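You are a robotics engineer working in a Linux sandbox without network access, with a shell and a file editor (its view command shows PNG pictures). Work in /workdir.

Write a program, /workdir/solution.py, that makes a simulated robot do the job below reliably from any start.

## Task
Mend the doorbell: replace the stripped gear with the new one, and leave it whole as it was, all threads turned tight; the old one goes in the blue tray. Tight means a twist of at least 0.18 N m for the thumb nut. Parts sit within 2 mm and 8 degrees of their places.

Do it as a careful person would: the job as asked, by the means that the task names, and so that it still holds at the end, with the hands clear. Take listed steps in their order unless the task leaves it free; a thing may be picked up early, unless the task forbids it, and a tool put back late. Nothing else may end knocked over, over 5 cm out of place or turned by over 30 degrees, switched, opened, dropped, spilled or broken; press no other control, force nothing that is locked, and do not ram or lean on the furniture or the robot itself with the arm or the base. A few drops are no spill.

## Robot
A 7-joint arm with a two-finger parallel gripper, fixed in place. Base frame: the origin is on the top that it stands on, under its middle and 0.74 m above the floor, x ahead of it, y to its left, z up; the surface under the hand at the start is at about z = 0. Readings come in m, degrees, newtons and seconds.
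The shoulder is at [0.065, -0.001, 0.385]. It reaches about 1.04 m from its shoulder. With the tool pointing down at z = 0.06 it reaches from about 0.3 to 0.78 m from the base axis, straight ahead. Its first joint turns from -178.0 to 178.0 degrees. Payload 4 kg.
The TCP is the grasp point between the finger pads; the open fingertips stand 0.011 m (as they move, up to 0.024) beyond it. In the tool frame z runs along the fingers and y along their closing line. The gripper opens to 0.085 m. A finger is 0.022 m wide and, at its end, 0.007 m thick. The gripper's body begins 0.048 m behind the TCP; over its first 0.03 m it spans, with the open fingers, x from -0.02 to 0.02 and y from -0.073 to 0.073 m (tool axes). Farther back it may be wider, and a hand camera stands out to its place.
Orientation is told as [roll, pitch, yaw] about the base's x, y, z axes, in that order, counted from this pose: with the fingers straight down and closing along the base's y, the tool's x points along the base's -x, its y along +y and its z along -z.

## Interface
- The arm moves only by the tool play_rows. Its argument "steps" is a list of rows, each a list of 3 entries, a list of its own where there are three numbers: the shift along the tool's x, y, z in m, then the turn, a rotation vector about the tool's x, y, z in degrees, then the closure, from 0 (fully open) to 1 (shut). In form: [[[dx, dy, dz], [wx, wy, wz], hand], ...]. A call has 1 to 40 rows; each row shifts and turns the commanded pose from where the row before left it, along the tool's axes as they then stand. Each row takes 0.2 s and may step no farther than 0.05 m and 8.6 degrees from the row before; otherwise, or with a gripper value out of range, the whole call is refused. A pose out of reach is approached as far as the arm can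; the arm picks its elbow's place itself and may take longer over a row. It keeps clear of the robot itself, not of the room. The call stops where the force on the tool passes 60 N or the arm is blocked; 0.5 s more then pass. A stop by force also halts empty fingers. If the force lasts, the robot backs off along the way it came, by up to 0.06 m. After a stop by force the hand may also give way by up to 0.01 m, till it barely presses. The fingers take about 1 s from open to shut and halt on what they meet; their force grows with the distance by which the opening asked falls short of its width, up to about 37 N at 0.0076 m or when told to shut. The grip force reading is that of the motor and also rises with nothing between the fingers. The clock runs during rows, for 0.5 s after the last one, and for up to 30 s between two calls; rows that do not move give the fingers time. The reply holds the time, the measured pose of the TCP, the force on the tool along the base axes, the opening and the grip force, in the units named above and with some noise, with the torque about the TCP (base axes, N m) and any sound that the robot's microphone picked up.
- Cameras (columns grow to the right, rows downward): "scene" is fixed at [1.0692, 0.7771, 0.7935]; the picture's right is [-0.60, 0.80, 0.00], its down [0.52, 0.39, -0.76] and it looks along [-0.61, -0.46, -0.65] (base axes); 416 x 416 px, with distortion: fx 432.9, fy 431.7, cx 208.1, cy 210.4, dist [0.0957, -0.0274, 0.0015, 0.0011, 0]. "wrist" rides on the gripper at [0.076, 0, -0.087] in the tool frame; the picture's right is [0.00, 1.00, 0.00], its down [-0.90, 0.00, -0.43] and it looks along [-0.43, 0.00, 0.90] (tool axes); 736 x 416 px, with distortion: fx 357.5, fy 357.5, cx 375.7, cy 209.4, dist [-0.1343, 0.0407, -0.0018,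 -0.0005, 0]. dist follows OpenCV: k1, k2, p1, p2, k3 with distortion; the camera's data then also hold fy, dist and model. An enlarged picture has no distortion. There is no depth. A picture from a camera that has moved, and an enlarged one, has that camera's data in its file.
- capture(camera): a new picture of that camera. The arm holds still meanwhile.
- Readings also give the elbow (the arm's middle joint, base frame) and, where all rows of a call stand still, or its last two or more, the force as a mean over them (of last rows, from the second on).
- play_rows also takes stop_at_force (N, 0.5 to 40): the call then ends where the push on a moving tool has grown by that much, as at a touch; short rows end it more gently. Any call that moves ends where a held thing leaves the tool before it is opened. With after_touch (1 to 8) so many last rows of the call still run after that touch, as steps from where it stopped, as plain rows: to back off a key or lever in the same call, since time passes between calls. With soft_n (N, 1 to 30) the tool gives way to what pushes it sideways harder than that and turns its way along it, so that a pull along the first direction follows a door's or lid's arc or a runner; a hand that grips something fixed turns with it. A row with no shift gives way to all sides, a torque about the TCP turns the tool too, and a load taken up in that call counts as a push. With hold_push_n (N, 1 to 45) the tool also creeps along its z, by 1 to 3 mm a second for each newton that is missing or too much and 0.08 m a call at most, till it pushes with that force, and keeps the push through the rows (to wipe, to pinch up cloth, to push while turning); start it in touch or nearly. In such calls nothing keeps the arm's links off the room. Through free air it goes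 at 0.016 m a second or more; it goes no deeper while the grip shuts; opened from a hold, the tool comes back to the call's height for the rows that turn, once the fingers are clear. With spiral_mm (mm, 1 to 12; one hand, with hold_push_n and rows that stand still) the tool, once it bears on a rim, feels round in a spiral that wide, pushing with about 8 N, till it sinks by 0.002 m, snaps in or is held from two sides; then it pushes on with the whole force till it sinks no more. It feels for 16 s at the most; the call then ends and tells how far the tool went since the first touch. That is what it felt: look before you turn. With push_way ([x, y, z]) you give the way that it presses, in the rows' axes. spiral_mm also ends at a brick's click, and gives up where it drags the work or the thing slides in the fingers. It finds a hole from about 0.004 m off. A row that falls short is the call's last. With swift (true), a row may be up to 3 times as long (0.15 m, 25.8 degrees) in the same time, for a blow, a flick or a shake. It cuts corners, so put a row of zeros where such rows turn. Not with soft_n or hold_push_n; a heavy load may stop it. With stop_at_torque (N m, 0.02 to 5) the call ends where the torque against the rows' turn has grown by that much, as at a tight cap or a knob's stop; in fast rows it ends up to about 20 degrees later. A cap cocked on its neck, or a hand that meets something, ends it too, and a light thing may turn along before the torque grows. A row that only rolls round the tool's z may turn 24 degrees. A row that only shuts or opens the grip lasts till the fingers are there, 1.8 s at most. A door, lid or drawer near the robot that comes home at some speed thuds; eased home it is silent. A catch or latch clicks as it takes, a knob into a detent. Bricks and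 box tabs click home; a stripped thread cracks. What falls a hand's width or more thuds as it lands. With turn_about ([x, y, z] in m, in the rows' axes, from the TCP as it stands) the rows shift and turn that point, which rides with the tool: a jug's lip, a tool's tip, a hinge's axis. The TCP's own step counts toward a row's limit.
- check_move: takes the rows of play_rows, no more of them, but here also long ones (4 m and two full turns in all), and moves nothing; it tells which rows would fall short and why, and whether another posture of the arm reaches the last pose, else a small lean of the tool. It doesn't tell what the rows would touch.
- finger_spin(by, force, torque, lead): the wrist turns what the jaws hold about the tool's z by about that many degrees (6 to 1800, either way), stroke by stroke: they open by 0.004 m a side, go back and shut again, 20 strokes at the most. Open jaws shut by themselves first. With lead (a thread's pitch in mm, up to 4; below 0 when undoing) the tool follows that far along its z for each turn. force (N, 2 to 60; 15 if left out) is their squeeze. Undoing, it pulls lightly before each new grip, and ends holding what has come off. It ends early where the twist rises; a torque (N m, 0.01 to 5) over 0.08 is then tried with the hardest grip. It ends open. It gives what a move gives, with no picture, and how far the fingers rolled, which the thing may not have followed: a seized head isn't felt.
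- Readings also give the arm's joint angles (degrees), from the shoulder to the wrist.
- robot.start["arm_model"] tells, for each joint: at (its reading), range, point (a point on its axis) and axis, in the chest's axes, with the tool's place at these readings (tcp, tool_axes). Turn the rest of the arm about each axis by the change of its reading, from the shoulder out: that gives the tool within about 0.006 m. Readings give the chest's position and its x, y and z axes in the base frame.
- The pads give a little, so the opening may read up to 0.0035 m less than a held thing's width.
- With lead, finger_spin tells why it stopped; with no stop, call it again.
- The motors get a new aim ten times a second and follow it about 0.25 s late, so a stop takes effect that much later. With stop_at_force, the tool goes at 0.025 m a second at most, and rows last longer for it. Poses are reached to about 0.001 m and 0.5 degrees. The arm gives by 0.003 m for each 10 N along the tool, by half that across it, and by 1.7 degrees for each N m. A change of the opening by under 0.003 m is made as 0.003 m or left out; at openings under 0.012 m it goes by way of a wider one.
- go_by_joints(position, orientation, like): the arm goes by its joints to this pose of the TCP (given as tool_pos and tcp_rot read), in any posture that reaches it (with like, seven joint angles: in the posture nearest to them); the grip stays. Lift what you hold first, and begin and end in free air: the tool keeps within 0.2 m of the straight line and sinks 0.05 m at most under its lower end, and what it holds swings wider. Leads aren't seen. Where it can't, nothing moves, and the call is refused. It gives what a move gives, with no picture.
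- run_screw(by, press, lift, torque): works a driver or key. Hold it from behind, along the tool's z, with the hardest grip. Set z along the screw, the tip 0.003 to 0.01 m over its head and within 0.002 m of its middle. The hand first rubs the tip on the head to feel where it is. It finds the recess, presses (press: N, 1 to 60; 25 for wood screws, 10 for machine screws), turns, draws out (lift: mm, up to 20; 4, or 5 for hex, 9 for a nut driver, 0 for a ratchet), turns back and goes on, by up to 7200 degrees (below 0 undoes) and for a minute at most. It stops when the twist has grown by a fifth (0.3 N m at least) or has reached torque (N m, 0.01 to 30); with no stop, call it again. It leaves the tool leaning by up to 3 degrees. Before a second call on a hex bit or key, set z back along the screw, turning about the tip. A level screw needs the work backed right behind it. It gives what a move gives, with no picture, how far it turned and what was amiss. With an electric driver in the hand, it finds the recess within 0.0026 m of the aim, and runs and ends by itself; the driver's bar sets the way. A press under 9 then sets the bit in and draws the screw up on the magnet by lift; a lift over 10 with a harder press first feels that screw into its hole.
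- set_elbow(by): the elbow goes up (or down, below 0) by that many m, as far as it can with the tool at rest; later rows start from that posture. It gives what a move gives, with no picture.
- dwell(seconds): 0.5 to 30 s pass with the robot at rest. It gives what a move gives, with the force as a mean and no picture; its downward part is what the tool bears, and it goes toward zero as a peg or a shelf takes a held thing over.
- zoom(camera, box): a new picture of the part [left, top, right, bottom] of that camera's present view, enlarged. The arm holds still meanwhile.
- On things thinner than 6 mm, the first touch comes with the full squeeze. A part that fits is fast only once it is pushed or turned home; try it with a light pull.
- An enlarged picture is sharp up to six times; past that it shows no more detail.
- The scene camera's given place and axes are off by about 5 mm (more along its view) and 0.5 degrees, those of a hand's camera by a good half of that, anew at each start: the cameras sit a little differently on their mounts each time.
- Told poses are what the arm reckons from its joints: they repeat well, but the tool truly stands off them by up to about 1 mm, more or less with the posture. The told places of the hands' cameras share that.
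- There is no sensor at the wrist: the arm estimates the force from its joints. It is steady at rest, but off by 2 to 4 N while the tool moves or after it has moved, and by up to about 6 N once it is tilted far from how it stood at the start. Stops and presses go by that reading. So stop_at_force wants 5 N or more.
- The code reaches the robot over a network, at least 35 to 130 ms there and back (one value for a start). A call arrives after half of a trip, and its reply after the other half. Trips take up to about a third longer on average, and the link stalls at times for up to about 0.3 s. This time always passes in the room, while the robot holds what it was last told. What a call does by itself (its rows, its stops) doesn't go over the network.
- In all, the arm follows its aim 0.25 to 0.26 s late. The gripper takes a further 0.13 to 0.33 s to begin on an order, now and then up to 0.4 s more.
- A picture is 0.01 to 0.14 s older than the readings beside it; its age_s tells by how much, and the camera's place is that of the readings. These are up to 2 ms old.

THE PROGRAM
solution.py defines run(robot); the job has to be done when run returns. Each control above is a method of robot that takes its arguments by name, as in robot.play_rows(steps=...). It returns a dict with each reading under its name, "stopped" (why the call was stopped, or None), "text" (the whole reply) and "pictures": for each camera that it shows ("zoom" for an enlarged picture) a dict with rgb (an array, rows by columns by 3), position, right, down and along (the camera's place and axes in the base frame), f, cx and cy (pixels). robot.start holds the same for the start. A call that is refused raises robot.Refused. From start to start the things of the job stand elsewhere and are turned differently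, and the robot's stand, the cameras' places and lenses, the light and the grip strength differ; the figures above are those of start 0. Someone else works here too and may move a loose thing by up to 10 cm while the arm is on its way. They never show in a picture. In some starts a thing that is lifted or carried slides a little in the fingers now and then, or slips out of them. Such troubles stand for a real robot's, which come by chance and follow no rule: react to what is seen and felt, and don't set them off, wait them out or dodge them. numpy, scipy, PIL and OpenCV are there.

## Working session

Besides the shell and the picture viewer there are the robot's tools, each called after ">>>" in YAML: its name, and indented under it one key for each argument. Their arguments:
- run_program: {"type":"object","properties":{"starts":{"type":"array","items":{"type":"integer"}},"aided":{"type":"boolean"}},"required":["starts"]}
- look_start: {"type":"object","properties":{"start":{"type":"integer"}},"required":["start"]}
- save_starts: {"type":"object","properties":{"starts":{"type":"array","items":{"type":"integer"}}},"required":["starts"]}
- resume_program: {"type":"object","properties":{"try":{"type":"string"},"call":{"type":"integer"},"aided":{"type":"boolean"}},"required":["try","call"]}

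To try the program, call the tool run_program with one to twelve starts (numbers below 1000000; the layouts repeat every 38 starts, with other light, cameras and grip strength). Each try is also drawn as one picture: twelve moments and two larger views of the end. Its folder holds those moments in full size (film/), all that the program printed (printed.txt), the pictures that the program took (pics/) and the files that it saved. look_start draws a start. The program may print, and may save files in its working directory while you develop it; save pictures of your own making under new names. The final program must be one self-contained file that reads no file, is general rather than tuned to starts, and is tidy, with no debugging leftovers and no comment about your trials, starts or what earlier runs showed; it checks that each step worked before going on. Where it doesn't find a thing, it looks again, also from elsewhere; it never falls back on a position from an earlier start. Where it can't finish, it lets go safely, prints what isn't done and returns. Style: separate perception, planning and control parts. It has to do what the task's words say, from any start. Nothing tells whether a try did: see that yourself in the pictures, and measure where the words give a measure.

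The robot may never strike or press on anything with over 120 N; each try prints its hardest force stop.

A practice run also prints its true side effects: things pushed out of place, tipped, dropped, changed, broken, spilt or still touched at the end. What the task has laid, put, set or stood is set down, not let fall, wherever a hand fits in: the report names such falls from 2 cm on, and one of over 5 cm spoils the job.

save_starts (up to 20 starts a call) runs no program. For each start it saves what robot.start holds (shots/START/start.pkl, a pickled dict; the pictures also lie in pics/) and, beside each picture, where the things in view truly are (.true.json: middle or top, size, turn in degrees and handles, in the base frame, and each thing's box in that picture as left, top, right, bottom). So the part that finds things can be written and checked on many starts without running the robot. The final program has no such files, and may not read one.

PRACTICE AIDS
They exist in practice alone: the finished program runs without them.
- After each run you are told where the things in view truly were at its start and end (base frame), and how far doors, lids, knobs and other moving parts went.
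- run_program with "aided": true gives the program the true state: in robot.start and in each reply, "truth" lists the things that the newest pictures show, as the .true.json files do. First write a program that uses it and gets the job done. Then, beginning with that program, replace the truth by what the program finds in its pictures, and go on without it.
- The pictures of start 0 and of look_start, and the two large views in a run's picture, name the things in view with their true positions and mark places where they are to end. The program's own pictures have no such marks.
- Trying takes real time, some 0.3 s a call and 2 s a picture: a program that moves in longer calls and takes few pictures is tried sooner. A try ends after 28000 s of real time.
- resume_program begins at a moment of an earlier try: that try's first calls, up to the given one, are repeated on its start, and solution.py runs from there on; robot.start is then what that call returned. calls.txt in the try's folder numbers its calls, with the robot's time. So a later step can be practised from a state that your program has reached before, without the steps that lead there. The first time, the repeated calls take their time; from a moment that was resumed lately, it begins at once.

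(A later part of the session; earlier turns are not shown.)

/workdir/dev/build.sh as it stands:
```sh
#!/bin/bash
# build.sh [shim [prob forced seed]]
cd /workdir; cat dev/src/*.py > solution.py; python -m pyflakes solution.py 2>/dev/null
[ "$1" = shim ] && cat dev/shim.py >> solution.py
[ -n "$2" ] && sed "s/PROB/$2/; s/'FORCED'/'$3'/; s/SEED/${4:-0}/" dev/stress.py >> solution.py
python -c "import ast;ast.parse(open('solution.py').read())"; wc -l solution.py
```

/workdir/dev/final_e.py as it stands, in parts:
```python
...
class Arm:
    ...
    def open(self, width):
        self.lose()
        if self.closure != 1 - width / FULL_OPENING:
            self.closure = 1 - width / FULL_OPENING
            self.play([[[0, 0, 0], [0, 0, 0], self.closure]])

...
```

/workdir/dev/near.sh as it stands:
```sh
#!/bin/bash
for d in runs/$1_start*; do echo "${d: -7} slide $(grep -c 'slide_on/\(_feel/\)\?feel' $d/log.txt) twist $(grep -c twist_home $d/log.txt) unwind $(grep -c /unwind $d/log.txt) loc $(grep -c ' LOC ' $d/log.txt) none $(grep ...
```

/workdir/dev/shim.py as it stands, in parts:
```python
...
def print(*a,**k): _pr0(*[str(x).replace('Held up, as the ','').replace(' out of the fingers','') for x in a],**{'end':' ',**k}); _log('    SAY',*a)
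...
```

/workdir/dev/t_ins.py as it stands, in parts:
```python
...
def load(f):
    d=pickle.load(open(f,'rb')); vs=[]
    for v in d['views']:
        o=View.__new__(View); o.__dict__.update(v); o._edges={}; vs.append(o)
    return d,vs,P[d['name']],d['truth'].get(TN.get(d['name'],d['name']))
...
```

>>> run_program:
  starts: [267,273,269,270]
  aided: true

```text
start 267: the program ran to its end; ended at 789 s after 400 calls; force stops 0; side effects: none; picture: runs/062_start267/film.png
truly, at the start (base frame, m): new gear middle [0.647, 0.29, 0.004], turned -169.0 degrees; brass gong middle [0.49, 0.41, 0.059], turned -180.0 degrees; thumb nut middle [0.49, 0.41, 0.094], turned -180.0 degrees; scrap top [0.26, 0.39, 0.004], turned 176.0 degrees; maple block middle [-0.044, 0.465, 0.01], turned -90.0 degrees; walnut strip middle [-0.036, 0.31, 0.01], turned -89.0 degrees; maple block middle [-0.116, 0.465, 0.01], turned -89.0 degrees; blue tray middle [0.26, 0.39, 0.013], turned 176.0 degrees; walnut strip middle [-0.089, 0.31, 0.01], turned -89.0 degrees; walnut strip middle [-0.142, 0.31, 0.01], turned -89.0 degrees; maple block middle [-0.188, 0.465, 0.01], turned -90.0 degrees; walnut strip middle [-0.195, 0.31, 0.01], turned -88.0 degrees
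truly, at the end (base frame, m): brass gong middle [0.489, 0.41, 0.059], turned 180.0 degrees; thumb nut middle [0.49, 0.41, 0.094], turned -3.0 degrees; stripped gear middle [0.261, 0.39, 0.008], turned -107.0 degrees; blue tray middle [0.26, 0.39, 0.013], turned 176.0 degrees; leaflet middle [0.516, 0.107, 0.133], turned 168.0 degrees
striker slipped. striker slipped. striker slipped. The doorbell is mended.

start 273: the program ran to its end; ended at 625 s after 334 calls; force stops 0; side effects: none; picture: runs/062_start273/film.png
truly, at the start (base frame, m): new gear middle [0.769, -0.18, 0.004], turned -111.0 degrees; brass gong middle [0.566, -0.127, 0.059], turned 135.0 degrees; thumb nut middle [0.566, -0.127, 0.094], turned 135.0 degrees; scrap top [0.389, 0.021, 0.004], turned 131.0 degrees; leaflet middle [0.263, -0.232, 0.133], turned 116.0 degrees; blue tray middle [0.389, 0.021, 0.013], turned 131.0 degrees
truly, at the end (base frame, m): brass gong middle [0.566, -0.127, 0.059], turned 135.0 degrees; thumb nut middle [0.566, -0.127, 0.094], turned -16.0 degrees; stripped gear middle [0.39, 0.023, 0.008], turned -152.0 degrees; scrap top [0.389, 0.021, 0.004], turned 131.0 degrees; blue tray middle [0.389, 0.021, 0.013], turned 131.0 degrees; leaflet middle [0.263, -0.232, 0.133], turned 116.0 degrees
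new gear slipped. The doorbell is mended.

start 269: the program ran to its end; ended at 681 s after 365 calls; force stops 0; side effects: none; picture: runs/062_start269/film.png
truly, at the start (base frame, m): new gear middle [0.772, -0.144, 0.004], turned -71.0 degrees; brass gong middle [0.636, -0.057, 0.059], turned 135.0 degrees; thumb nut middle [0.636, -0.057, 0.094], turned 135.0 degrees; scrap top [0.46, 0.092, 0.004], turned 131.0 degrees; blue tray middle [0.46, 0.092, 0.013], turned 131.0 degrees; leaflet middle [0.413, -0.23, 0.133], turned 118.0 degrees
truly, at the end (base frame, m): brass gong middle [0.636, -0.057, 0.059], turned 135.0 degrees; thumb nut middle [0.636, -0.057, 0.094], turned -76.0 degrees; stripped gear middle [0.459, 0.093, 0.008], turned -150.0 degrees; scrap top [0.46, 0.092, 0.004], turned 131.0 degrees; leaflet middle [0.413, -0.23, 0.133], turned 118.0 degrees; blue tray middle [0.46, 0.092, 0.013], turned 131.0 degrees
new gear slipped. pinion slipped. The doorbell is mended.

start 270: the program ran to its end; ended at 604 s after 322 calls; force stops 0; side effects: none; picture: runs/062_start270/film.png
truly, at the start (base frame, m): new gear middle [0.839, -0.266, 0.004], turned -79.0 degrees; brass gong middle [0.636, -0.057, 0.059], turned 135.0 degrees; thumb nut middle [0.636, -0.057, 0.094], turned 135.0 degrees; scrap top [0.46, 0.092, 0.004], turned 131.0 degrees; leaflet middle [0.391, -0.207, 0.133], turned 151.0 degrees
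truly, at the end (base frame, m): brass gong middle [0.637, -0.056, 0.059], turned 135.0 degrees; thumb nut middle [0.636, -0.057, 0.094], turned -45.0 degrees; stripped gear middle [0.462, 0.092, 0.008], turned -149.0 degrees; scrap top [0.46, 0.092, 0.004], turned 131.0 degrees; leaflet middle [0.391, -0.207, 0.133], turned 151.0 degrees; blue tray middle [0.46, 0.092, 0.013], turned 131.0 degrees
The doorbell is mended.
```

```bash
cd /workdir && awk '$1>=246{printf "%s:%.1f%s ",$1,$2-t,($4=="play_rows"?"":substr($4,1,4))} {t=$2}' runs/061_start267/calls.txt; echo; dev/near.sh 062
```

```text
246:3.1 247:0.0zoom 248:1.0 249:3.6 250:1.4 251:0.8 252:0.1zoom 253:1.9 254:0.8 255:0.1zoom 256:2.5 257:0.1zoom 258:0.9 259:3.8 260:1.4 261:0.1zoom 262:3.8 263:3.1 264:0.1zoom 265:1.2 266:3.6 267:1.2 268:1.0 269:0.1zoom 270:2.5 271:1.2 272:0.1zoom 273:2.9 274:0.1zoom 275:0.8 276:3.8 277:1.4 278:0.1zoom 279:4.7 280:3.0 281:0.1zoom 282:1.2 283:3.3 284:1.2 285:0.8 286:0.1zoom 287:2.4 288:0.0capt 289:2.2 290:1.2 291:0.1zoom 292:2.5 293:0.1zoom 294:0.9 295:4.3 296:1.6 297:0.1zoom 298:4.7 299:4.2 300:0.1zoom 301:1.1 302:3.4 303:1.2 304:1.0 305:0.0zoom 306:1.6 307:0.1capt 308:3.2 309:0.8 310:0.1zoom 311:0.9 312:3.2 313:1.4 314:0.0zoom 315:3.3 316:3.6 317:0.1zoom 318:1.1 319:1.4 320:1.6 321:1.6 322:1.1 323:0.1zoom 324:2.2 325:1.2 326:0.1zoom 327:0.9 328:2.6 329:1.4 330:0.0zoom 331:3.4 332:2.7 333:0.1zoom 334:1.4 335:0.8 336:4.4 337:1.8 338:1.3 339:0.1zoom 340:3.5 341:1.4 342:0.1zoom 343:0.9 344:0.8 345:0.7 346:3.2 347:1.6 348:1.6 349:1.0 350:1.2 351:0.1zoom 352:1.7 353:3.8 354:0.1capt 355:2.7 356:0.1capt 357:2.6 358:0.1capt 359:2.6 360:0.1capt 361:2.6 362:0.1capt 363:2.3 364:0.0zoom 365:3.9 366:0.0zoom 367:3.9 368:0.0zoom 369:23.8 370:1.4 371:0.1zoom 372:0.9 373:0.7 374:3.2 375:1.6 376:0.1zoom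 377:3.3 378:4.0 379:0.1zoom 380:1.2 381:0.8 382:0.8 383:3.7 384:1.7 385:0.9 386:0.1zoom 387:2.5 388:0.8 389:0.1zoom 390:0.8 391:2.2 392:1.4 393:0.1zoom 394:3.2 395:2.8 396:0.1zoom 397:0.9 398:0.8 399:4.4 400:1.2 401:0.7 402:0.1zoom 403:2.1 404:0.8 405:0.1zoom 406:0.9 407:3.0 408:1.3 409:0.2zoom 410:3.3 411:4.6 412:0.1zoom 413:1.3 414:0.8 415:0.7 416:1.4 417:7.2 418:1.8 419:0.8 420:4.3 421:0.9 422:1.3 423:4.1 424:1.4 425:4.2 426:0.7 427:1.4 428:4.2 429:1.4 430:4.3 431:0.8 432:1.3 433:4.2 434:1.2 435:4.2 436:0.8 437:1.4 438:4.2 439:1.2 440:4.2 441:0.7 442:1.6 443:4.2 444:1.4 445:4.3 446:0.8 447:1.4 448:4.2 449:1.1 450:4.1 451:0.8 452:1.4 453:4.1 454:1.2 455:4.3 456:0.8 457:1.4 458:4.1 459:1.2 460:4.1 461:0.8 462:1.4 463:4.2 464:1.1 465:3.8 466:13.8fing 467:0.8 468:0.8 469:0.1zoom 470:1.3 471:2.2 472:0.7 
tart267 slide 6 twist 1 unwind 0 loc 4 none 0 low 2 stops:  3 : the held thing left the tool; the commanded pose;
tart269 slide 5 twist 1 unwind 0 loc 3 none 0 low 1 stops:  2 : the held thing left the tool; the commanded pose;
tart270 slide 5 twist 1 unwind 0 loc 1 none 0 low 0 stops: 
tart273 slide 5 twist 1 unwind 0 loc 2 none 0 low 0 stops:  1 : the held thing left the tool; the commanded pose;
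```

```bash
cd /workdir && cat > solution.py <<'EOF'
def run(robot):
    print(robot.start["text"][:900])
EOF
python - <<'EOF'
import json,glob
for n in (209,216,219,227,234,239):
    f=glob.glob(f'runs/061_start267/pics/{n}_*.json')[0]; j=json.load(open(f)); print(n,{k:v for k,v in j.items() if k in('position','along','right')})
EOF
```

```text
209 {'position': [0.6776, 0.3002, 0.1673], 'right': [-0.44, -0.8969, 0.0451], 'along': [-0.6707, 0.2948, -0.6806]}
216 {'position': [0.656, 0.3196, 0.1022], 'right': [-0.3484, -0.9261, 0.1447], 'along': [-0.722, 0.1666, -0.6716]}
219 {'position': [0.1524, 0.2876, 0.1871], 'right': [-0.4044, -0.9146, 0.003], 'along': [0.4231, -0.1899, -0.886]}
227 {'position': [0.6218, 0.3404, 0.1978], 'right': [0.3647, -0.9312, 0.0009], 'along': [0.5282, 0.2061, -0.8238]}
234 {'position': [0.2841, 0.5028, 0.1935], 'right': [0.106, -0.9944, -0.0036], 'along': [0.5633, 0.0631, -0.8239]}
239 {'position': [0.196, 0.4907, 0.1824], 'right': [0.1127, -0.9936, -0.0011], 'along': [0.5621, 0.0646, -0.8245]}
```

>>> resume_program:
  try: "061_start267"
  call: 188

```text
start 267: the program ran to its end; ended at 417 s after 0 calls; force stops 0; side effects: db nut is still touched; picture: runs/063_start267/film.png
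truly, at the start (base frame, m): new gear middle [0.647, 0.29, 0.004], turned -169.0 degrees; brass gong middle [0.49, 0.41, 0.059], turned -180.0 degrees; thumb nut middle [0.49, 0.41, 0.094], turned -180.0 degrees; scrap top [0.26, 0.39, 0.004], turned 176.0 degrees; maple block middle [-0.044, 0.465, 0.01], turned -90.0 degrees; walnut strip middle [-0.036, 0.31, 0.01], turned -89.0 degrees; maple block middle [-0.116, 0.465, 0.01], turned -89.0 degrees; blue tray middle [0.26, 0.39, 0.013], turned 176.0 degrees; walnut strip middle [-0.089, 0.31, 0.01], turned -89.0 degrees; walnut strip middle [-0.142, 0.31, 0.01], turned -89.0 degrees; maple block middle [-0.188, 0.465, 0.01], turned -90.0 degrees; walnut strip middle [-0.195, 0.31, 0.01], turned -88.0 degrees
truly, at the end (base frame, m): new gear middle [0.647, 0.29, 0.004], turned -169.0 degrees; brass gong middle [0.49, 0.41, 0.059], turned -180.0 degrees; thumb nut middle [0.622, 0.35, 0.069], turned 114.0 degrees; stripped gear middle [0.518, 0.41, 0.031], turned -180.0 degrees; scrap top [0.26, 0.39, 0.004], turned 176.0 degrees; leaflet middle [0.516, 0.107, 0.133], turned 168.0 degrees; blue tray middle [0.26, 0.39, 0.013], turned 176.0 degrees
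time: 417.3
tool_pos: [0.6169, 0.3473, 0.0891]
tcp_rot: [-0.1, 0.0, -162.6]
ft_force: [-1.9, 0.3, -1.2]
ft_torque: [-0.22, -0.32, 0.15]
gripper_width: 0.0266
grasp_force: 43.1
joint angles: [18.6, 71.2, -37.4, 53.2, 38.9, 65.8, -33.3]
elbow: [0.4391, 0.1201, 0.5243]
joints allow a turn about the tool's z of: [180.0, -220.0]
chest position: [-0.0002, -0.0001, 0.3849]
chest axes: [[1.0, 0.0, 0.0], [0.0, 1.0, 0.0], [0.0, 0.0, 1.0]]
```

```bash
cd /workdir && dev/build.sh && awk 'length>100' solution.py; cp solution.py dev/final_f.py; rm -rf dev/src_v11; cp -r dev/src dev/src_v11; grep -c "shim\|truth" solution.py
```

```text
1960 solution.py
0
```

>>> run_program:
  starts: [275,276,277,278,279,280,281,324]

```text
start 275: the program ran to its end; ended at 548 s after 299 calls; force stops 0; side effects: none; picture: runs/064_start275/film.png
truly, at the start (base frame, m): new gear middle [0.546, -0.175, 0.004], turned -46.0 degrees; brass gong middle [0.53, -0.021, 0.059], turned 135.0 degrees; thumb nut middle [0.53, -0.021, 0.094], turned 135.0 degrees; scrap top [0.354, 0.127, 0.004], turned 131.0 degrees; blue tray middle [0.354, 0.127, 0.013], turned 131.0 degrees; leaflet middle [0.336, -0.222, 0.133], turned 143.0 degrees
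truly, at the end (base frame, m): brass gong middle [0.531, -0.021, 0.059], turned 135.0 degrees; thumb nut middle [0.53, -0.021, 0.094], turned -42.0 degrees; stripped gear middle [0.355, 0.128, 0.008], turned -149.0 degrees; scrap top [0.354, 0.127, 0.004], turned 131.0 degrees; leaflet middle [0.336, -0.222, 0.133], turned 143.0 degrees; blue tray middle [0.354, 0.127, 0.013], turned 131.0 degrees
The doorbell is mended.

start 276: the program ran to its end; ended at 602 s after 318 calls; force stops 0; side effects: none; picture: runs/064_start276/film.png
truly, at the start (base frame, m): new gear middle [0.687, -0.348, 0.004], turned -108.0 degrees; brass gong middle [0.566, -0.127, 0.059], turned 135.0 degrees; thumb nut middle [0.566, -0.127, 0.094], turned 135.0 degrees; scrap top [0.389, 0.021, 0.004], turned 131.0 degrees; leaflet middle [0.292, -0.223, 0.133], turned 118.0 degrees
truly, at the end (base frame, m): brass gong middle [0.566, -0.127, 0.059], turned 135.0 degrees; thumb nut middle [0.566, -0.127, 0.094], turned -17.0 degrees; stripped gear middle [0.391, 0.021, 0.008], turned -149.0 degrees; scrap top [0.389, 0.021, 0.004], turned 131.0 degrees; leaflet middle [0.292, -0.223, 0.133], turned 118.0 degrees; blue tray middle [0.389, 0.021, 0.013], turned 131.0 degrees
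The doorbell is mended.

start 277: the program ran to its end; ended at 601 s after 323 calls; force stops 0; side effects: none; picture: runs/064_start277/film.png
truly, at the start (base frame, m): new gear middle [0.629, 0.358, 0.004], turned -5.0 degrees; brass gong middle [0.49, 0.41, 0.059], turned -180.0 degrees; thumb nut middle [0.49, 0.41, 0.094], turned -180.0 degrees; scrap top [0.26, 0.39, 0.004], turned 176.0 degrees; leaflet middle [0.465, 0.074, 0.133], turned 178.0 degrees; blue tray middle [0.26, 0.39, 0.013], turned 176.0 degrees
truly, at the end (base frame, m): brass gong middle [0.49, 0.411, 0.059], turned -180.0 degrees; thumb nut middle [0.49, 0.41, 0.094], turned -36.0 degrees; stripped gear middle [0.26, 0.392, 0.008], turned -107.0 degrees; scrap top [0.26, 0.39, 0.004], turned 176.0 degrees; blue tray middle [0.26, 0.39, 0.013], turned 176.0 degrees; leaflet middle [0.465, 0.074, 0.133], turned 178.0 degrees
The doorbell is mended.

start 278: the program ran to its end; ended at 583 s after 317 calls; force stops 0; side effects: none; picture: runs/064_start278/film.png
truly, at the start (base frame, m): new gear middle [0.741, -0.31, 0.004], turned 134.0 degrees; brass gong middle [0.601, -0.163, 0.059], turned 135.0 degrees; thumb nut middle [0.601, -0.163, 0.094], turned 135.0 degrees; scrap top [0.424, -0.014, 0.004], turned 131.0 degrees; leaflet middle [0.392, -0.272, 0.133], turned 136.0 degrees; blue tray middle [0.424, -0.014, 0.013], turned 131.0 degrees
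truly, at the end (base frame, m): brass gong middle [0.601, -0.163, 0.059], turned 135.0 degrees; thumb nut middle [0.601, -0.163, 0.094], turned -45.0 degrees; stripped gear middle [0.426, -0.014, 0.008], turned -149.0 degrees; scrap top [0.424, -0.014, 0.004], turned 131.0 degrees; leaflet middle [0.392, -0.272, 0.133], turned 136.0 degrees; blue tray middle [0.424, -0.014, 0.013], turned 131.0 degrees
The doorbell is mended.

start 279: the program ran to its end; ended at 680 s after 358 calls; force stops 0; side effects: none; picture: runs/064_start279/film.png
truly, at the start (base frame, m): new gear middle [0.833, -0.397, 0.004], turned 130.0 degrees; brass gong middle [0.601, -0.163, 0.059], turned 135.0 degrees; thumb nut middle [0.601, -0.163, 0.094], turned 135.0 degrees; scrap top [0.424, -0.014, 0.004], turned 131.0 degrees; leaflet middle [0.351, -0.283, 0.133], turned 152.0 degrees; blue tray middle [0.424, -0.014, 0.013], turned 131.0 degrees
truly, at the end (base frame, m): brass gong middle [0.601, -0.163, 0.059], turned 86.0 degrees; thumb nut middle [0.601, -0.163, 0.094], turned -47.0 degrees; stripped gear middle [0.423, -0.014, 0.008], turned -149.0 degrees; scrap top [0.424, -0.014, 0.004], turned 131.0 degrees; leaflet middle [0.351, -0.283, 0.133], turned 152.0 degrees; blue tray middle [0.424, -0.014, 0.013], turned 131.0 degrees
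Held up, as the gong slipped out of the fingers.
The doorbell is mended.

start 280: the program ran to its end; ended at 803 s after 413 calls; force stops 0; side effects: none; picture: runs/064_start280/film.png
truly, at the start (base frame, m): new gear middle [0.729, -0.136, 0.004], turned -159.0 degrees; brass gong middle [0.53, -0.021, 0.059], turned 135.0 degrees; thumb nut middle [0.53, -0.021, 0.094], turned 135.0 degrees; scrap top [0.354, 0.127, 0.004], turned 131.0 degrees; maple block middle [0.192, 0.395, 0.01], turned -135.0 degrees; blue tray middle [0.354, 0.127, 0.013], turned 131.0 degrees; maple block middle [0.141, 0.446, 0.01], turned -134.0 degrees; walnut strip middle [0.088, 0.28, 0.01], turned -134.0 degrees
truly, at the end (base frame, m): brass gong middle [0.531, -0.022, 0.059], turned 138.0 degrees; thumb nut middle [0.53, -0.021, 0.094], turned -48.0 degrees; stripped gear middle [0.353, 0.128, 0.008], turned 120.0 degrees; scrap top [0.354, 0.127, 0.004], turned 131.0 degrees; leaflet middle [0.384, -0.169, 0.133], turned 137.0 degrees; blue tray middle [0.354, 0.127, 0.013], turned 131.0 degrees
Held up, as the stripped gear slipped out of the fingers.
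Held up, as the stripped gear had to be drawn into the open.
The doorbell is mended.

start 281: the program ran to its end; ended at 708 s after 355 calls; force stops 0; side effects: none; picture: runs/064_start281/film.png
truly, at the start (base frame, m): new gear middle [0.769, 0.445, 0.004], turned -123.0 degrees; brass gong middle [0.49, 0.41, 0.059], turned -180.0 degrees; thumb nut middle [0.49, 0.41, 0.094], turned -180.0 degrees; scrap top [0.26, 0.39, 0.004], turned 176.0 degrees; leaflet middle [0.345, 0.077, 0.133], turned 174.0 degrees; blue tray middle [0.26, 0.39, 0.013], turned 176.0 degrees
truly, at the end (base frame, m): brass gong middle [0.491, 0.41, 0.059], turned 180.0 degrees; thumb nut middle [0.49, 0.41, 0.094], turned 4.0 degrees; stripped gear middle [0.261, 0.392, 0.008], turned -108.0 degrees; scrap top [0.26, 0.39, 0.004], turned 176.0 degrees; blue tray middle [0.26, 0.39, 0.013], turned 176.0 degrees; leaflet middle [0.345, 0.077, 0.133], turned 174.0 degrees
Held up, as the pinion slipped out of the fingers.
The doorbell is mended.

start 324: the program ran to its end; ended at 566 s after 308 calls; force stops 0; side effects: none; picture: runs/064_start324/film.png
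truly, at the start (base frame, m): new gear middle [0.256, -0.555, 0.004], turned -91.0 degrees; brass gong middle [0.26, -0.39, 0.059], turned 90.0 degrees; thumb nut middle [0.26, -0.39, 0.094], turned 90.0 degrees; scrap top [0.24, -0.16, 0.004], turned 86.0 degrees; blue tray middle [0.24, -0.16, 0.013], turned 86.0 degrees
truly, at the end (base frame, m): brass gong middle [0.26, -0.391, 0.059], turned 89.0 degrees; thumb nut middle [0.26, -0.39, 0.094], turned -61.0 degrees; stripped gear middle [0.243, -0.158, 0.008], turned 162.0 degrees; scrap top [0.24, -0.16, 0.004], turned 86.0 degrees; leaflet middle [0.031, -0.4, 0.133], turned 81.0 degrees; blue tray middle [0.24, -0.16, 0.013], turned 86.0 degrees
The doorbell is mended.
```

>>> run_program:
  starts: [282,283,284,285,287,288,289,290]

```text
start 282: the program ran to its end; ended at 563 s after 302 calls; force stops 0; side effects: none; picture: runs/065_start282/film.png
truly, at the start (base frame, m): new gear middle [0.628, -0.27, 0.004], turned -113.0 degrees; brass gong middle [0.566, -0.127, 0.059], turned 135.0 degrees; thumb nut middle [0.566, -0.127, 0.094], turned 135.0 degrees; scrap top [0.389, 0.021, 0.004], turned 131.0 degrees; blue tray middle [0.389, 0.021, 0.013], turned 131.0 degrees; maple block middle [0.227, 0.289, 0.01], turned -135.0 degrees
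truly, at the end (base frame, m): brass gong middle [0.566, -0.127, 0.059], turned 134.0 degrees; thumb nut middle [0.566, -0.127, 0.094], turned -16.0 degrees; stripped gear middle [0.389, 0.022, 0.008], turned -149.0 degrees; scrap top [0.389, 0.021, 0.004], turned 131.0 degrees; blue tray middle [0.389, 0.021, 0.013], turned 131.0 degrees; leaflet middle [0.327, -0.317, 0.133], turned 122.0 degrees
The doorbell is mended.

start 283: the program ran to its end; ended at 761 s after 398 calls; force stops 0; side effects: none; picture: runs/065_start283/film.png
truly, at the start (base frame, m): new gear middle [0.761, 0.352, 0.004], turned 36.0 degrees; brass gong middle [0.59, 0.41, 0.059], turned -180.0 degrees; thumb nut middle [0.59, 0.41, 0.094], turned -180.0 degrees; scrap top [0.36, 0.39, 0.004], turned 176.0 degrees; leaflet middle [0.496, 0.121, 0.133], turned 159.0 degrees
truly, at the end (base frame, m): brass gong middle [0.59, 0.41, 0.059], turned -175.0 degrees; thumb nut middle [0.59, 0.41, 0.094], turned 30.0 degrees; blue tray middle [0.36, 0.39, 0.013], turned 176.0 degrees; leaflet middle [0.496, 0.121, 0.133], turned 159.0 degrees
Held up, as the pinion slipped out of the fingers.
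Held up, as the stripped gear slipped out of the fingers.
Held up, as the stripped gear had to be drawn into the open.
The doorbell is mended.

start 284: the program ran to its end; ended at 570 s after 309 calls; force stops 0; side effects: none; picture: runs/065_start284/film.png
truly, at the start (base frame, m): new gear middle [0.588, -0.095, 0.004], turned 132.0 degrees; brass gong middle [0.495, -0.127, 0.059], turned 135.0 degrees; thumb nut middle [0.495, -0.127, 0.094], turned 135.0 degrees; scrap top [0.318, 0.021, 0.004], turned 131.0 degrees; leaflet middle [0.354, -0.361, 0.133], turned 127.0 degrees
truly, at the end (base frame, m): brass gong middle [0.495, -0.128, 0.059], turned 134.0 degrees; thumb nut middle [0.495, -0.127, 0.094], turned -17.0 degrees; stripped gear middle [0.318, 0.022, 0.008], turned -149.0 degrees; scrap top [0.318, 0.021, 0.004], turned 131.0 degrees; leaflet middle [0.354, -0.361, 0.133], turned 127.0 degrees; blue tray middle [0.318, 0.021, 0.013], turned 131.0 degrees
The doorbell is mended.

start 285: the program ran to its end; ended at 730 s after 377 calls; force stops 0; side effects: none; picture: runs/065_start285/film.png
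truly, at the start (base frame, m): new gear middle [0.768, -0.128, 0.004], turned 38.0 degrees; brass gong middle [0.636, -0.127, 0.059], turned 135.0 degrees; thumb nut middle [0.636, -0.127, 0.094], turned 135.0 degrees; scrap top [0.46, 0.021, 0.004], turned 131.0 degrees; leaflet middle [0.435, -0.284, 0.133], turned 135.0 degrees; blue tray middle [0.46, 0.021, 0.013], turned 131.0 degrees
truly, at the end (base frame, m): brass gong middle [0.636, -0.128, 0.059], turned 135.0 degrees; thumb nut middle [0.636, -0.127, 0.094], turned -16.0 degrees; stripped gear middle [0.46, 0.021, 0.008], turned -149.0 degrees; scrap top [0.46, 0.021, 0.004], turned 131.0 degrees; leaflet middle [0.435, -0.284, 0.133], turned 135.0 degrees; blue tray middle [0.46, 0.021, 0.013], turned 131.0 degrees
Held up, as the stripped gear slipped out of the fingers.
Held up, as the stripped gear slipped out of the fingers.
The doorbell is mended.

start 287: the program ran to its end; ended at 615 s after 326 calls; force stops 0; side effects: none; picture: runs/065_start287/film.png
truly, at the start (base frame, m): new gear middle [0.78, -0.009, 0.004], turned 65.0 degrees; brass gong middle [0.495, 0.085, 0.059], turned 135.0 degrees; thumb nut middle [0.495, 0.085, 0.094], turned 135.0 degrees; scrap top [0.318, 0.233, 0.004], turned 131.0 degrees; blue tray middle [0.318, 0.233, 0.013], turned 131.0 degrees; leaflet middle [0.354, -0.06, 0.133], turned 138.0 degrees
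truly, at the end (base frame, m): brass gong middle [0.494, 0.085, 0.059], turned 135.0 degrees; thumb nut middle [0.495, 0.085, 0.094], turned -17.0 degrees; stripped gear middle [0.317, 0.233, 0.008], turned -152.0 degrees; scrap top [0.318, 0.233, 0.004], turned 131.0 degrees; leaflet middle [0.354, -0.06, 0.133], turned 138.0 degrees; blue tray middle [0.318, 0.233, 0.013], turned 131.0 degrees
The doorbell is mended.

start 288: the program ran to its end; ended at 602 s after 318 calls; force stops 0; side effects: none; picture: runs/065_start288/film.png
truly, at the start (base frame, m): new gear middle [0.761, -0.103, 0.004], turned -87.0 degrees; brass gong middle [0.566, 0.014, 0.059], turned 135.0 degrees; thumb nut middle [0.566, 0.014, 0.094], turned 135.0 degrees; scrap top [0.389, 0.163, 0.004], turned 131.0 degrees; blue tray middle [0.389, 0.163, 0.013], turned 131.0 degrees; maple block middle [0.227, 0.431, 0.01], turned -135.0 degrees; walnut strip middle [0.123, 0.315, 0.01], turned -135.0 degrees
truly, at the end (base frame, m): brass gong middle [0.566, 0.013, 0.059], turned 135.0 degrees; thumb nut middle [0.566, 0.014, 0.094], turned -77.0 degrees; stripped gear middle [0.388, 0.162, 0.008], turned -149.0 degrees; scrap top [0.389, 0.163, 0.004], turned 131.0 degrees; leaflet middle [0.492, -0.193, 0.133], turned 138.0 degrees; blue tray middle [0.389, 0.163, 0.013], turned 131.0 degrees
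The doorbell is mended.

start 289: the program ran to its end; ended at 606 s after 317 calls; force stops 0; side effects: none; picture: runs/065_start289/film.png
truly, at the start (base frame, m): new gear middle [0.786, -0.15, 0.004], turned 26.0 degrees; brass gong middle [0.636, -0.127, 0.059], turned 135.0 degrees; thumb nut middle [0.636, -0.127, 0.094], turned 135.0 degrees; scrap top [0.46, 0.021, 0.004], turned 131.0 degrees; blue tray middle [0.46, 0.021, 0.013], turned 131.0 degrees
truly, at the end (base frame, m): brass gong middle [0.637, -0.127, 0.059], turned 134.0 degrees; thumb nut middle [0.636, -0.127, 0.094], turned -45.0 degrees; stripped gear middle [0.458, 0.021, 0.008], turned -150.0 degrees; scrap top [0.46, 0.021, 0.004], turned 131.0 degrees; leaflet middle [0.489, -0.291, 0.133], turned 134.0 degrees; blue tray middle [0.46, 0.021, 0.013], turned 131.0 degrees
The doorbell is mended.

start 290: the program ran to its end; ended at 638 s after 337 calls; force stops 0; side effects: none; picture: runs/065_start290/film.png
truly, at the start (base frame, m): new gear middle [0.851, -0.267, 0.004], turned -35.0 degrees; brass gong middle [0.636, -0.127, 0.059], turned 135.0 degrees; thumb nut middle [0.636, -0.127, 0.094], turned 135.0 degrees; scrap top [0.46, 0.021, 0.004], turned 131.0 degrees; blue tray middle [0.46, 0.021, 0.013], turned 131.0 degrees; leaflet middle [0.376, -0.343, 0.133], turned 138.0 degrees
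truly, at the end (base frame, m): brass gong middle [0.636, -0.127, 0.059], turned 135.0 degrees; thumb nut middle [0.636, -0.127, 0.094], turned -21.0 degrees; stripped gear middle [0.461, 0.021, 0.008], turned -149.0 degrees; scrap top [0.46, 0.021, 0.004], turned 131.0 degrees; blue tray middle [0.46, 0.021, 0.013], turned 131.0 degrees; leaflet middle [0.376, -0.343, 0.133], turned 138.0 degrees
The doorbell is mended.
```

```bash
cd /workdir && python - <<'EOF'
import cv2,glob,json,numpy as np
ims=[]
for d in sorted(glob.glob('runs/06[45]_*')):
    fs=sorted(glob.glob(d+'/pics/*.png'))
    def red(f):
        im=cv2.imread(f).astype(float)[100:330,250:490]; return ((im[...,2]>2.0*im[...,1])&(im[...,2]>70)&(im[...,0]>0.7*im[...,1])).mean()
    def blue(f):
        im=cv2.imread(f).astype(float)[100:300,280:460]; return (im[...,0]>1.25*im[...,2]).mean()
    s=[f for f in fs if 'zoom' in f and red(f)>0.05][-1]; t=[f for f in fs if 'wrist' in f and blue(f)>0.5][-1]
    im=np.hstack([cv2.resize(cv2.imread(s)[:,140:596],(228,208),interpolation=cv2.INTER_AREA),cv2.resize(cv2.imread(t)[60:340,215:521],(228,208),interpolation=cv2.INTER_AREA)])
    cv2.putText(im,d[-3:],(4,18),0,0.65,(0,255,255),2); ims.append(im)
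cv2.imwrite('dev/a.png',np.vstack([np.hstack(ims[i:i+4]) for i in range(0,16,4)]))
EOF
cmp solution.py dev/final_f.py && echo same; grep -c finger_spin runs/06[45]_*/calls.txt | tr '\n' ' '
```

```text
same
runs/064_start275/calls.txt:1 runs/064_start276/calls.txt:1 runs/064_start277/calls.txt:1 runs/064_start278/calls.txt:1 runs/064_start279/calls.txt:1 runs/064_start280/calls.txt:1 runs/064_start281/calls.txt:1 runs/064_start324/calls.txt:1 runs/065_start282/calls.txt:1 runs/065_start283/calls.txt:1 runs/065_start284/calls.txt:1 runs/065_start285/calls.txt:1 runs/065_start287/calls.txt:2 runs/065_start288/calls.txt:1 runs/065_start289/calls.txt:1 runs/065_start290/calls.txt:1 Traceback (most recent call last):
  File "<stdin>", line 9, in <module>
IndexError: list index out of range
```

View /workdir/dev/a.png

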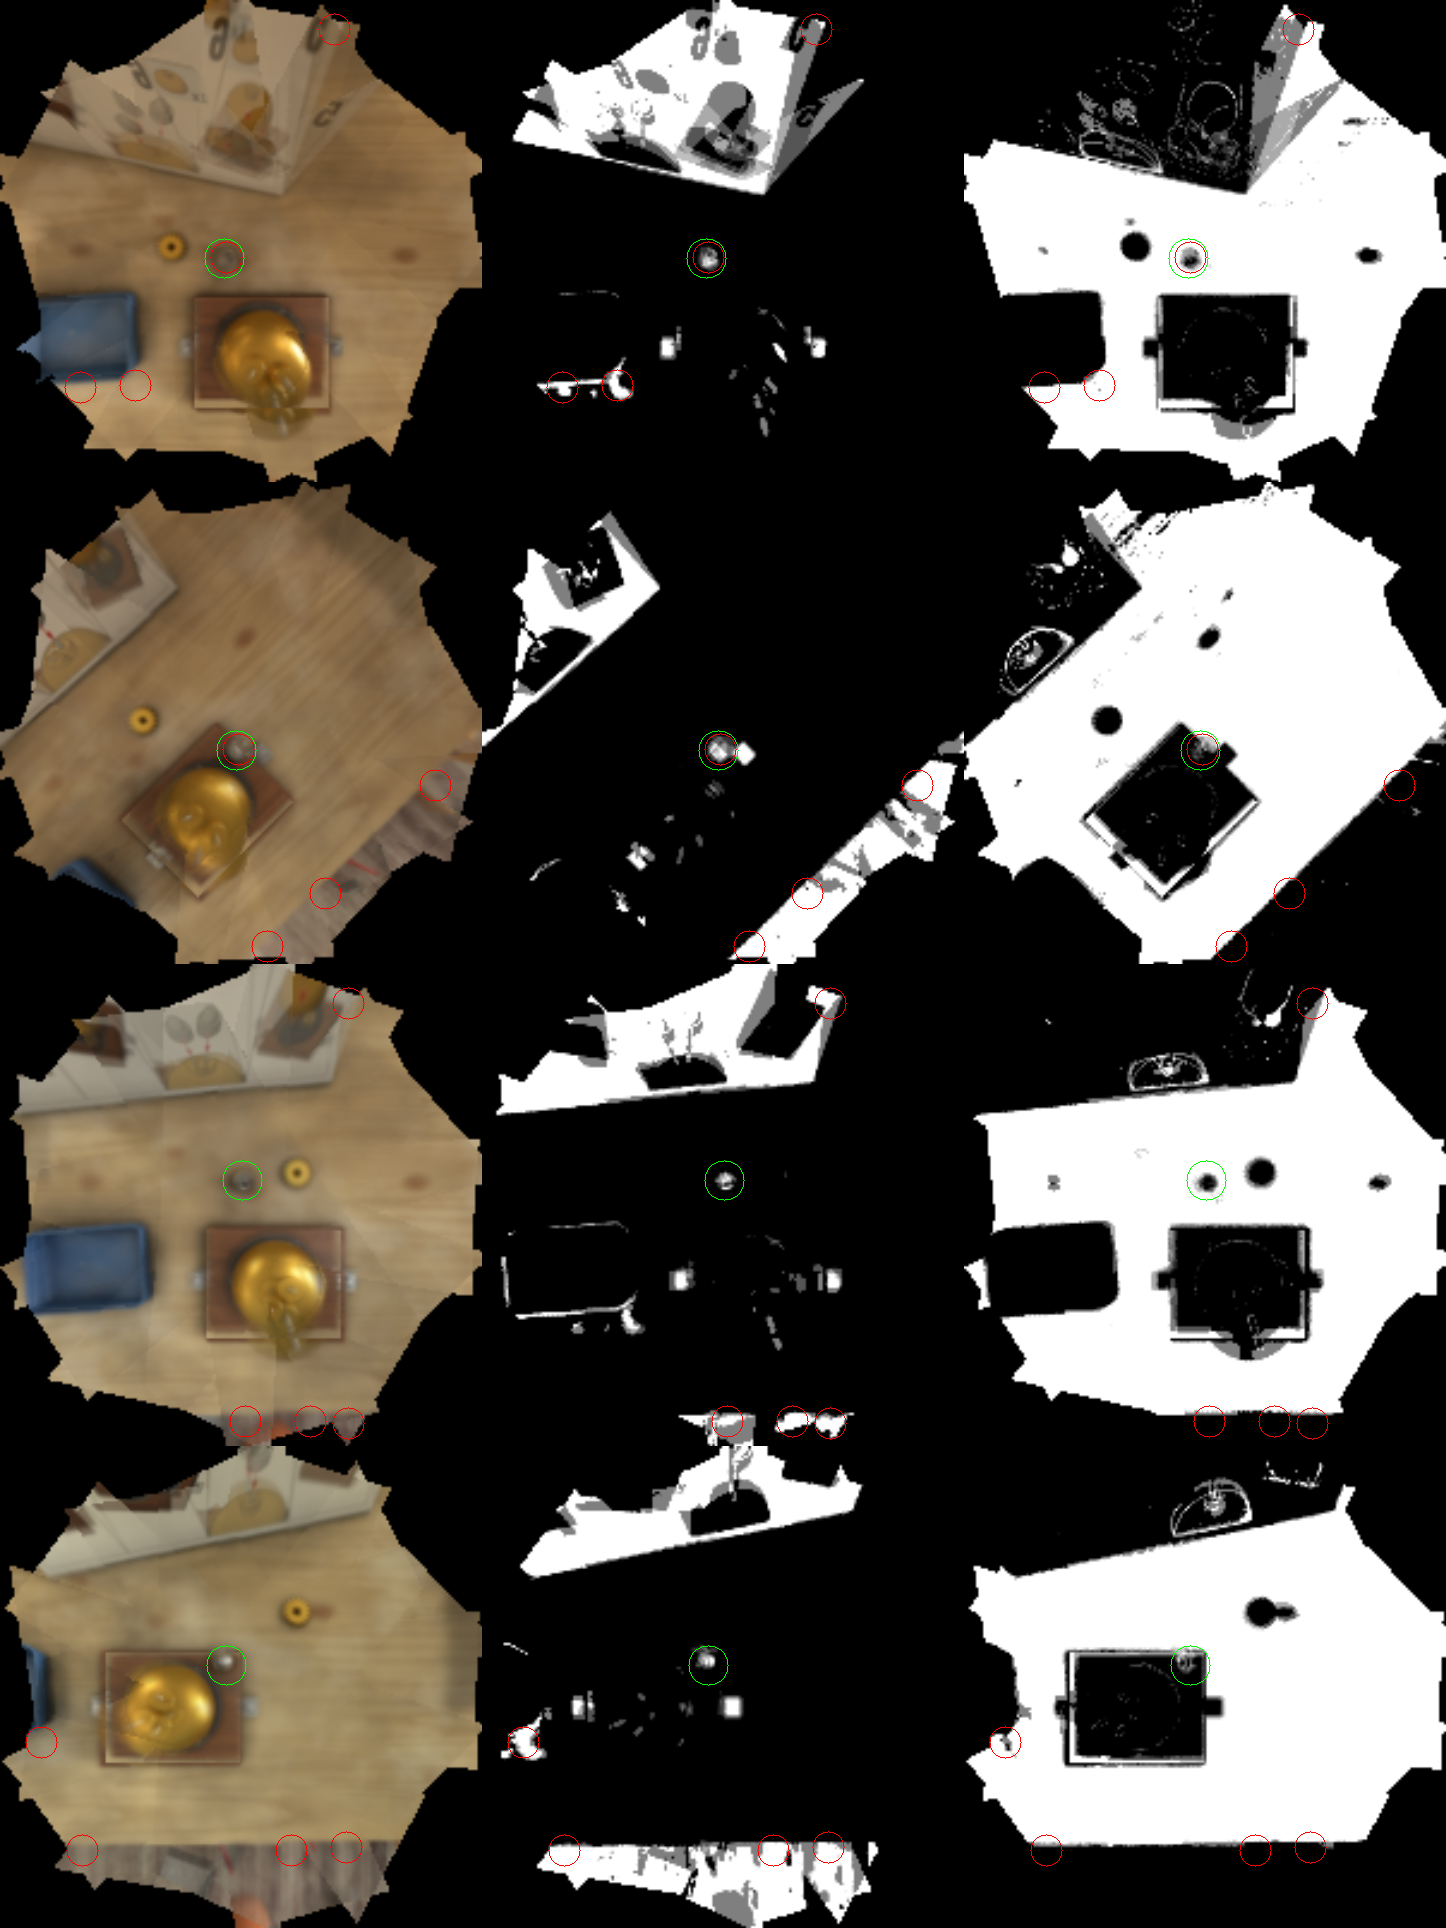

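```bash
cd /workdir && python - <<'EOF'
import cv2,glob,json,numpy as np
ims=[]
for d in sorted(glob.glob('runs/06[45]_*')):
    fs=sorted(glob.glob(d+'/pics/*.png'))
    def blue(f):
        im=cv2.imread(f).astype(float)[140:260,300:440]; return (im[...,0]>1.1*im[...,2]).mean()
    s=fs[-9]; t=[f for f in fs if 'wrist' in f and blue(f)>0.6][-1]
    im=np.hstack([cv2.resize(cv2.imread(s)[:,140:596],(228,208),interpolation=cv2.INTER_AREA),cv2.resize(cv2.imread(t)[60:340,215:521],(228,208),interpolation=cv2.INTER_AREA)])
    cv2.putText(im,d[-3:],(4,18),0,0.65,(0,255,255),2); ims.append(im)
cv2.imwrite('dev/c.png',np.vstack([np.hstack(ims[i:i+4]) for i in range(0,16,4)]))
EOF
```

```text
(no output)
```

View /workdir/dev/c.png

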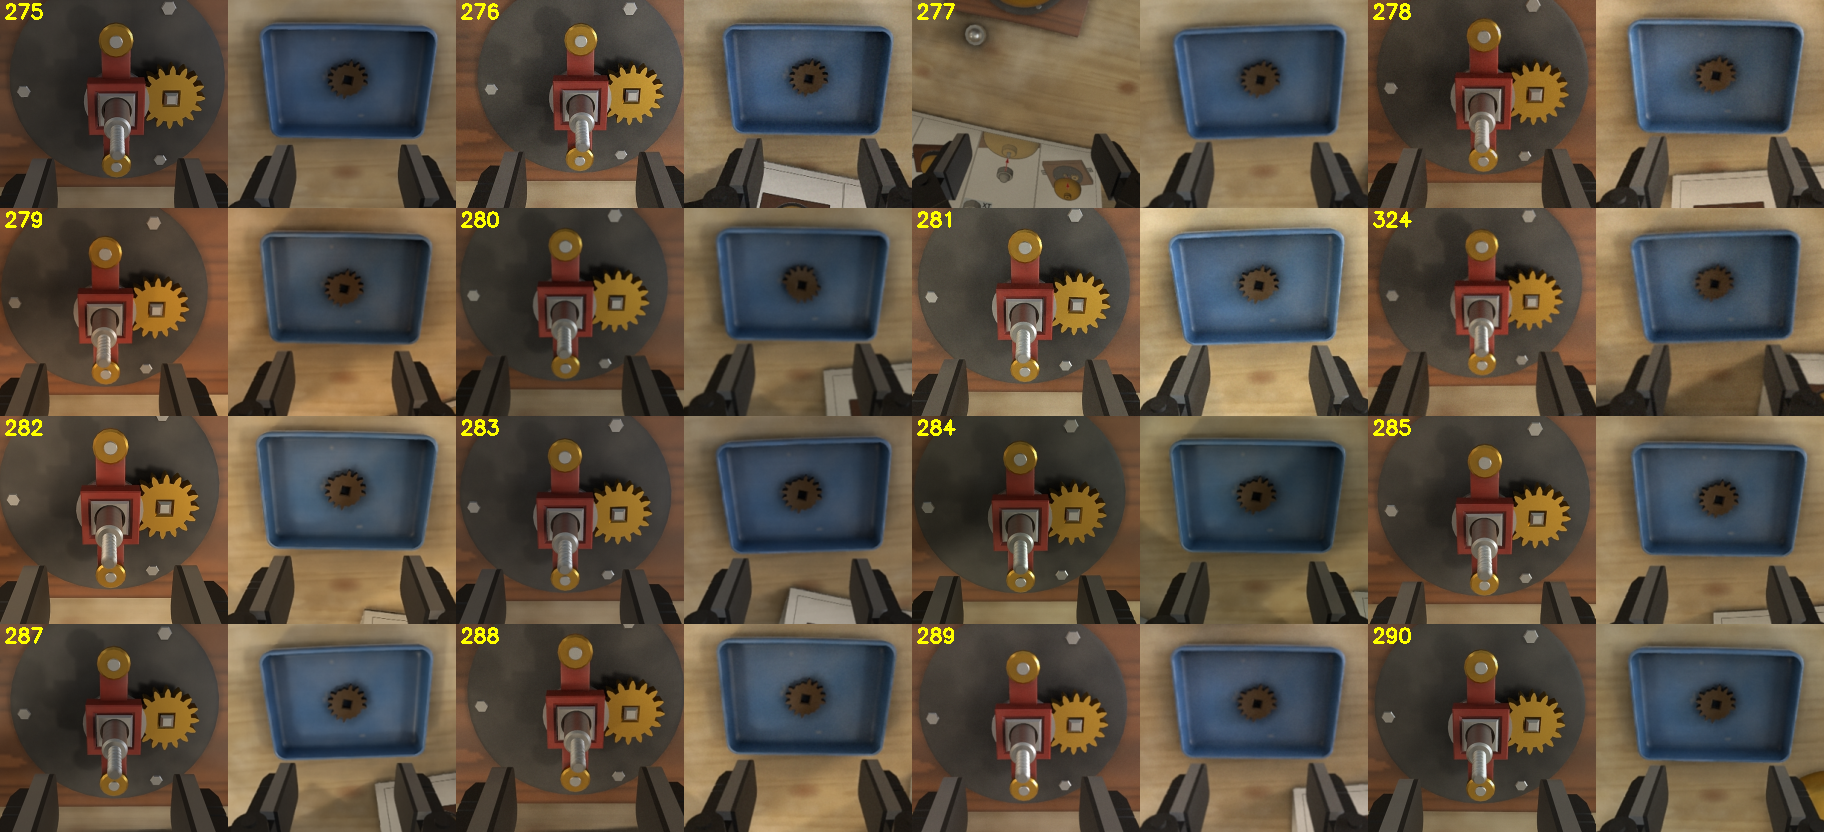

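```bash
cd /workdir && cmp solution.py dev/final_f.py && echo same && wc -l solution.py && ls runs/064_start277/pics/*.png | wc -l && ls runs/064_start277/pics/*.png | tail -30 && cat dev/sheet.py && cat runs/064_start277/printed.txt
```

```text
same
1960 solution.py
72
runs/064_start277/pics/197_wrist.png
runs/064_start277/pics/200_zoom.png
runs/064_start277/pics/205_zoom.png
runs/064_start277/pics/209_zoom.png
runs/064_start277/pics/215_zoom.png
runs/064_start277/pics/218_zoom.png
runs/064_start277/pics/223_zoom.png
runs/064_start277/pics/227_zoom.png
runs/064_start277/pics/233_zoom.png
runs/064_start277/pics/236_zoom.png
runs/064_start277/pics/241_zoom.png
runs/064_start277/pics/244_zoom.png
runs/064_start277/pics/251_zoom.png
runs/064_start277/pics/254_zoom.png
runs/064_start277/pics/260_zoom.png
runs/064_start277/pics/263_zoom.png
runs/064_start277/pics/271_zoom.png
runs/064_start277/pics/274_zoom.png
runs/064_start277/pics/277_wrist.png
runs/064_start277/pics/279_wrist.png
runs/064_start277/pics/281_wrist.png
runs/064_start277/pics/283_wrist.png
runs/064_start277/pics/286_wrist.png
runs/064_start277/pics/288_zoom.png
runs/064_start277/pics/290_zoom.png
runs/064_start277/pics/292_zoom.png
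runs/064_start277/pics/296_zoom.png
runs/064_start277/pics/300_zoom.png
runs/064_start277/pics/303_zoom.png
runs/064_start277/pics/364_zoom.png
import sys,cv2,glob,numpy as np
d=sys.argv[1]; a,b=int(sys.argv[2]),int(sys.argv[3]); out=sys.argv[4] if len(sys.argv)>4 else 'dev/a.png'
fs=[f for f in sorted(glob.glob(d+'/pics/*.png')) if a<=int(f.split('/')[-1].split('_')[0])<=b]
ims=[]
for f in fs:
    im=cv2.resize(cv2.imread(f),(368,208)); cv2.putText(im,f.split('/')[-1][:-4],(4,16),0,0.55,(0,255,255),2); ims.append(im)
while len(ims)%4: ims.append(np.zeros_like(ims[0]))
cv2.imwrite(out,np.vstack([np.hstack(ims[i:i+4]) for i in range(0,len(ims),4)]))
The doorbell is mended.
```

```bash
cd /workdir && python dev/sheet.py runs/064_start277 215 364 dev/a.png
```

```text
(no output)
```

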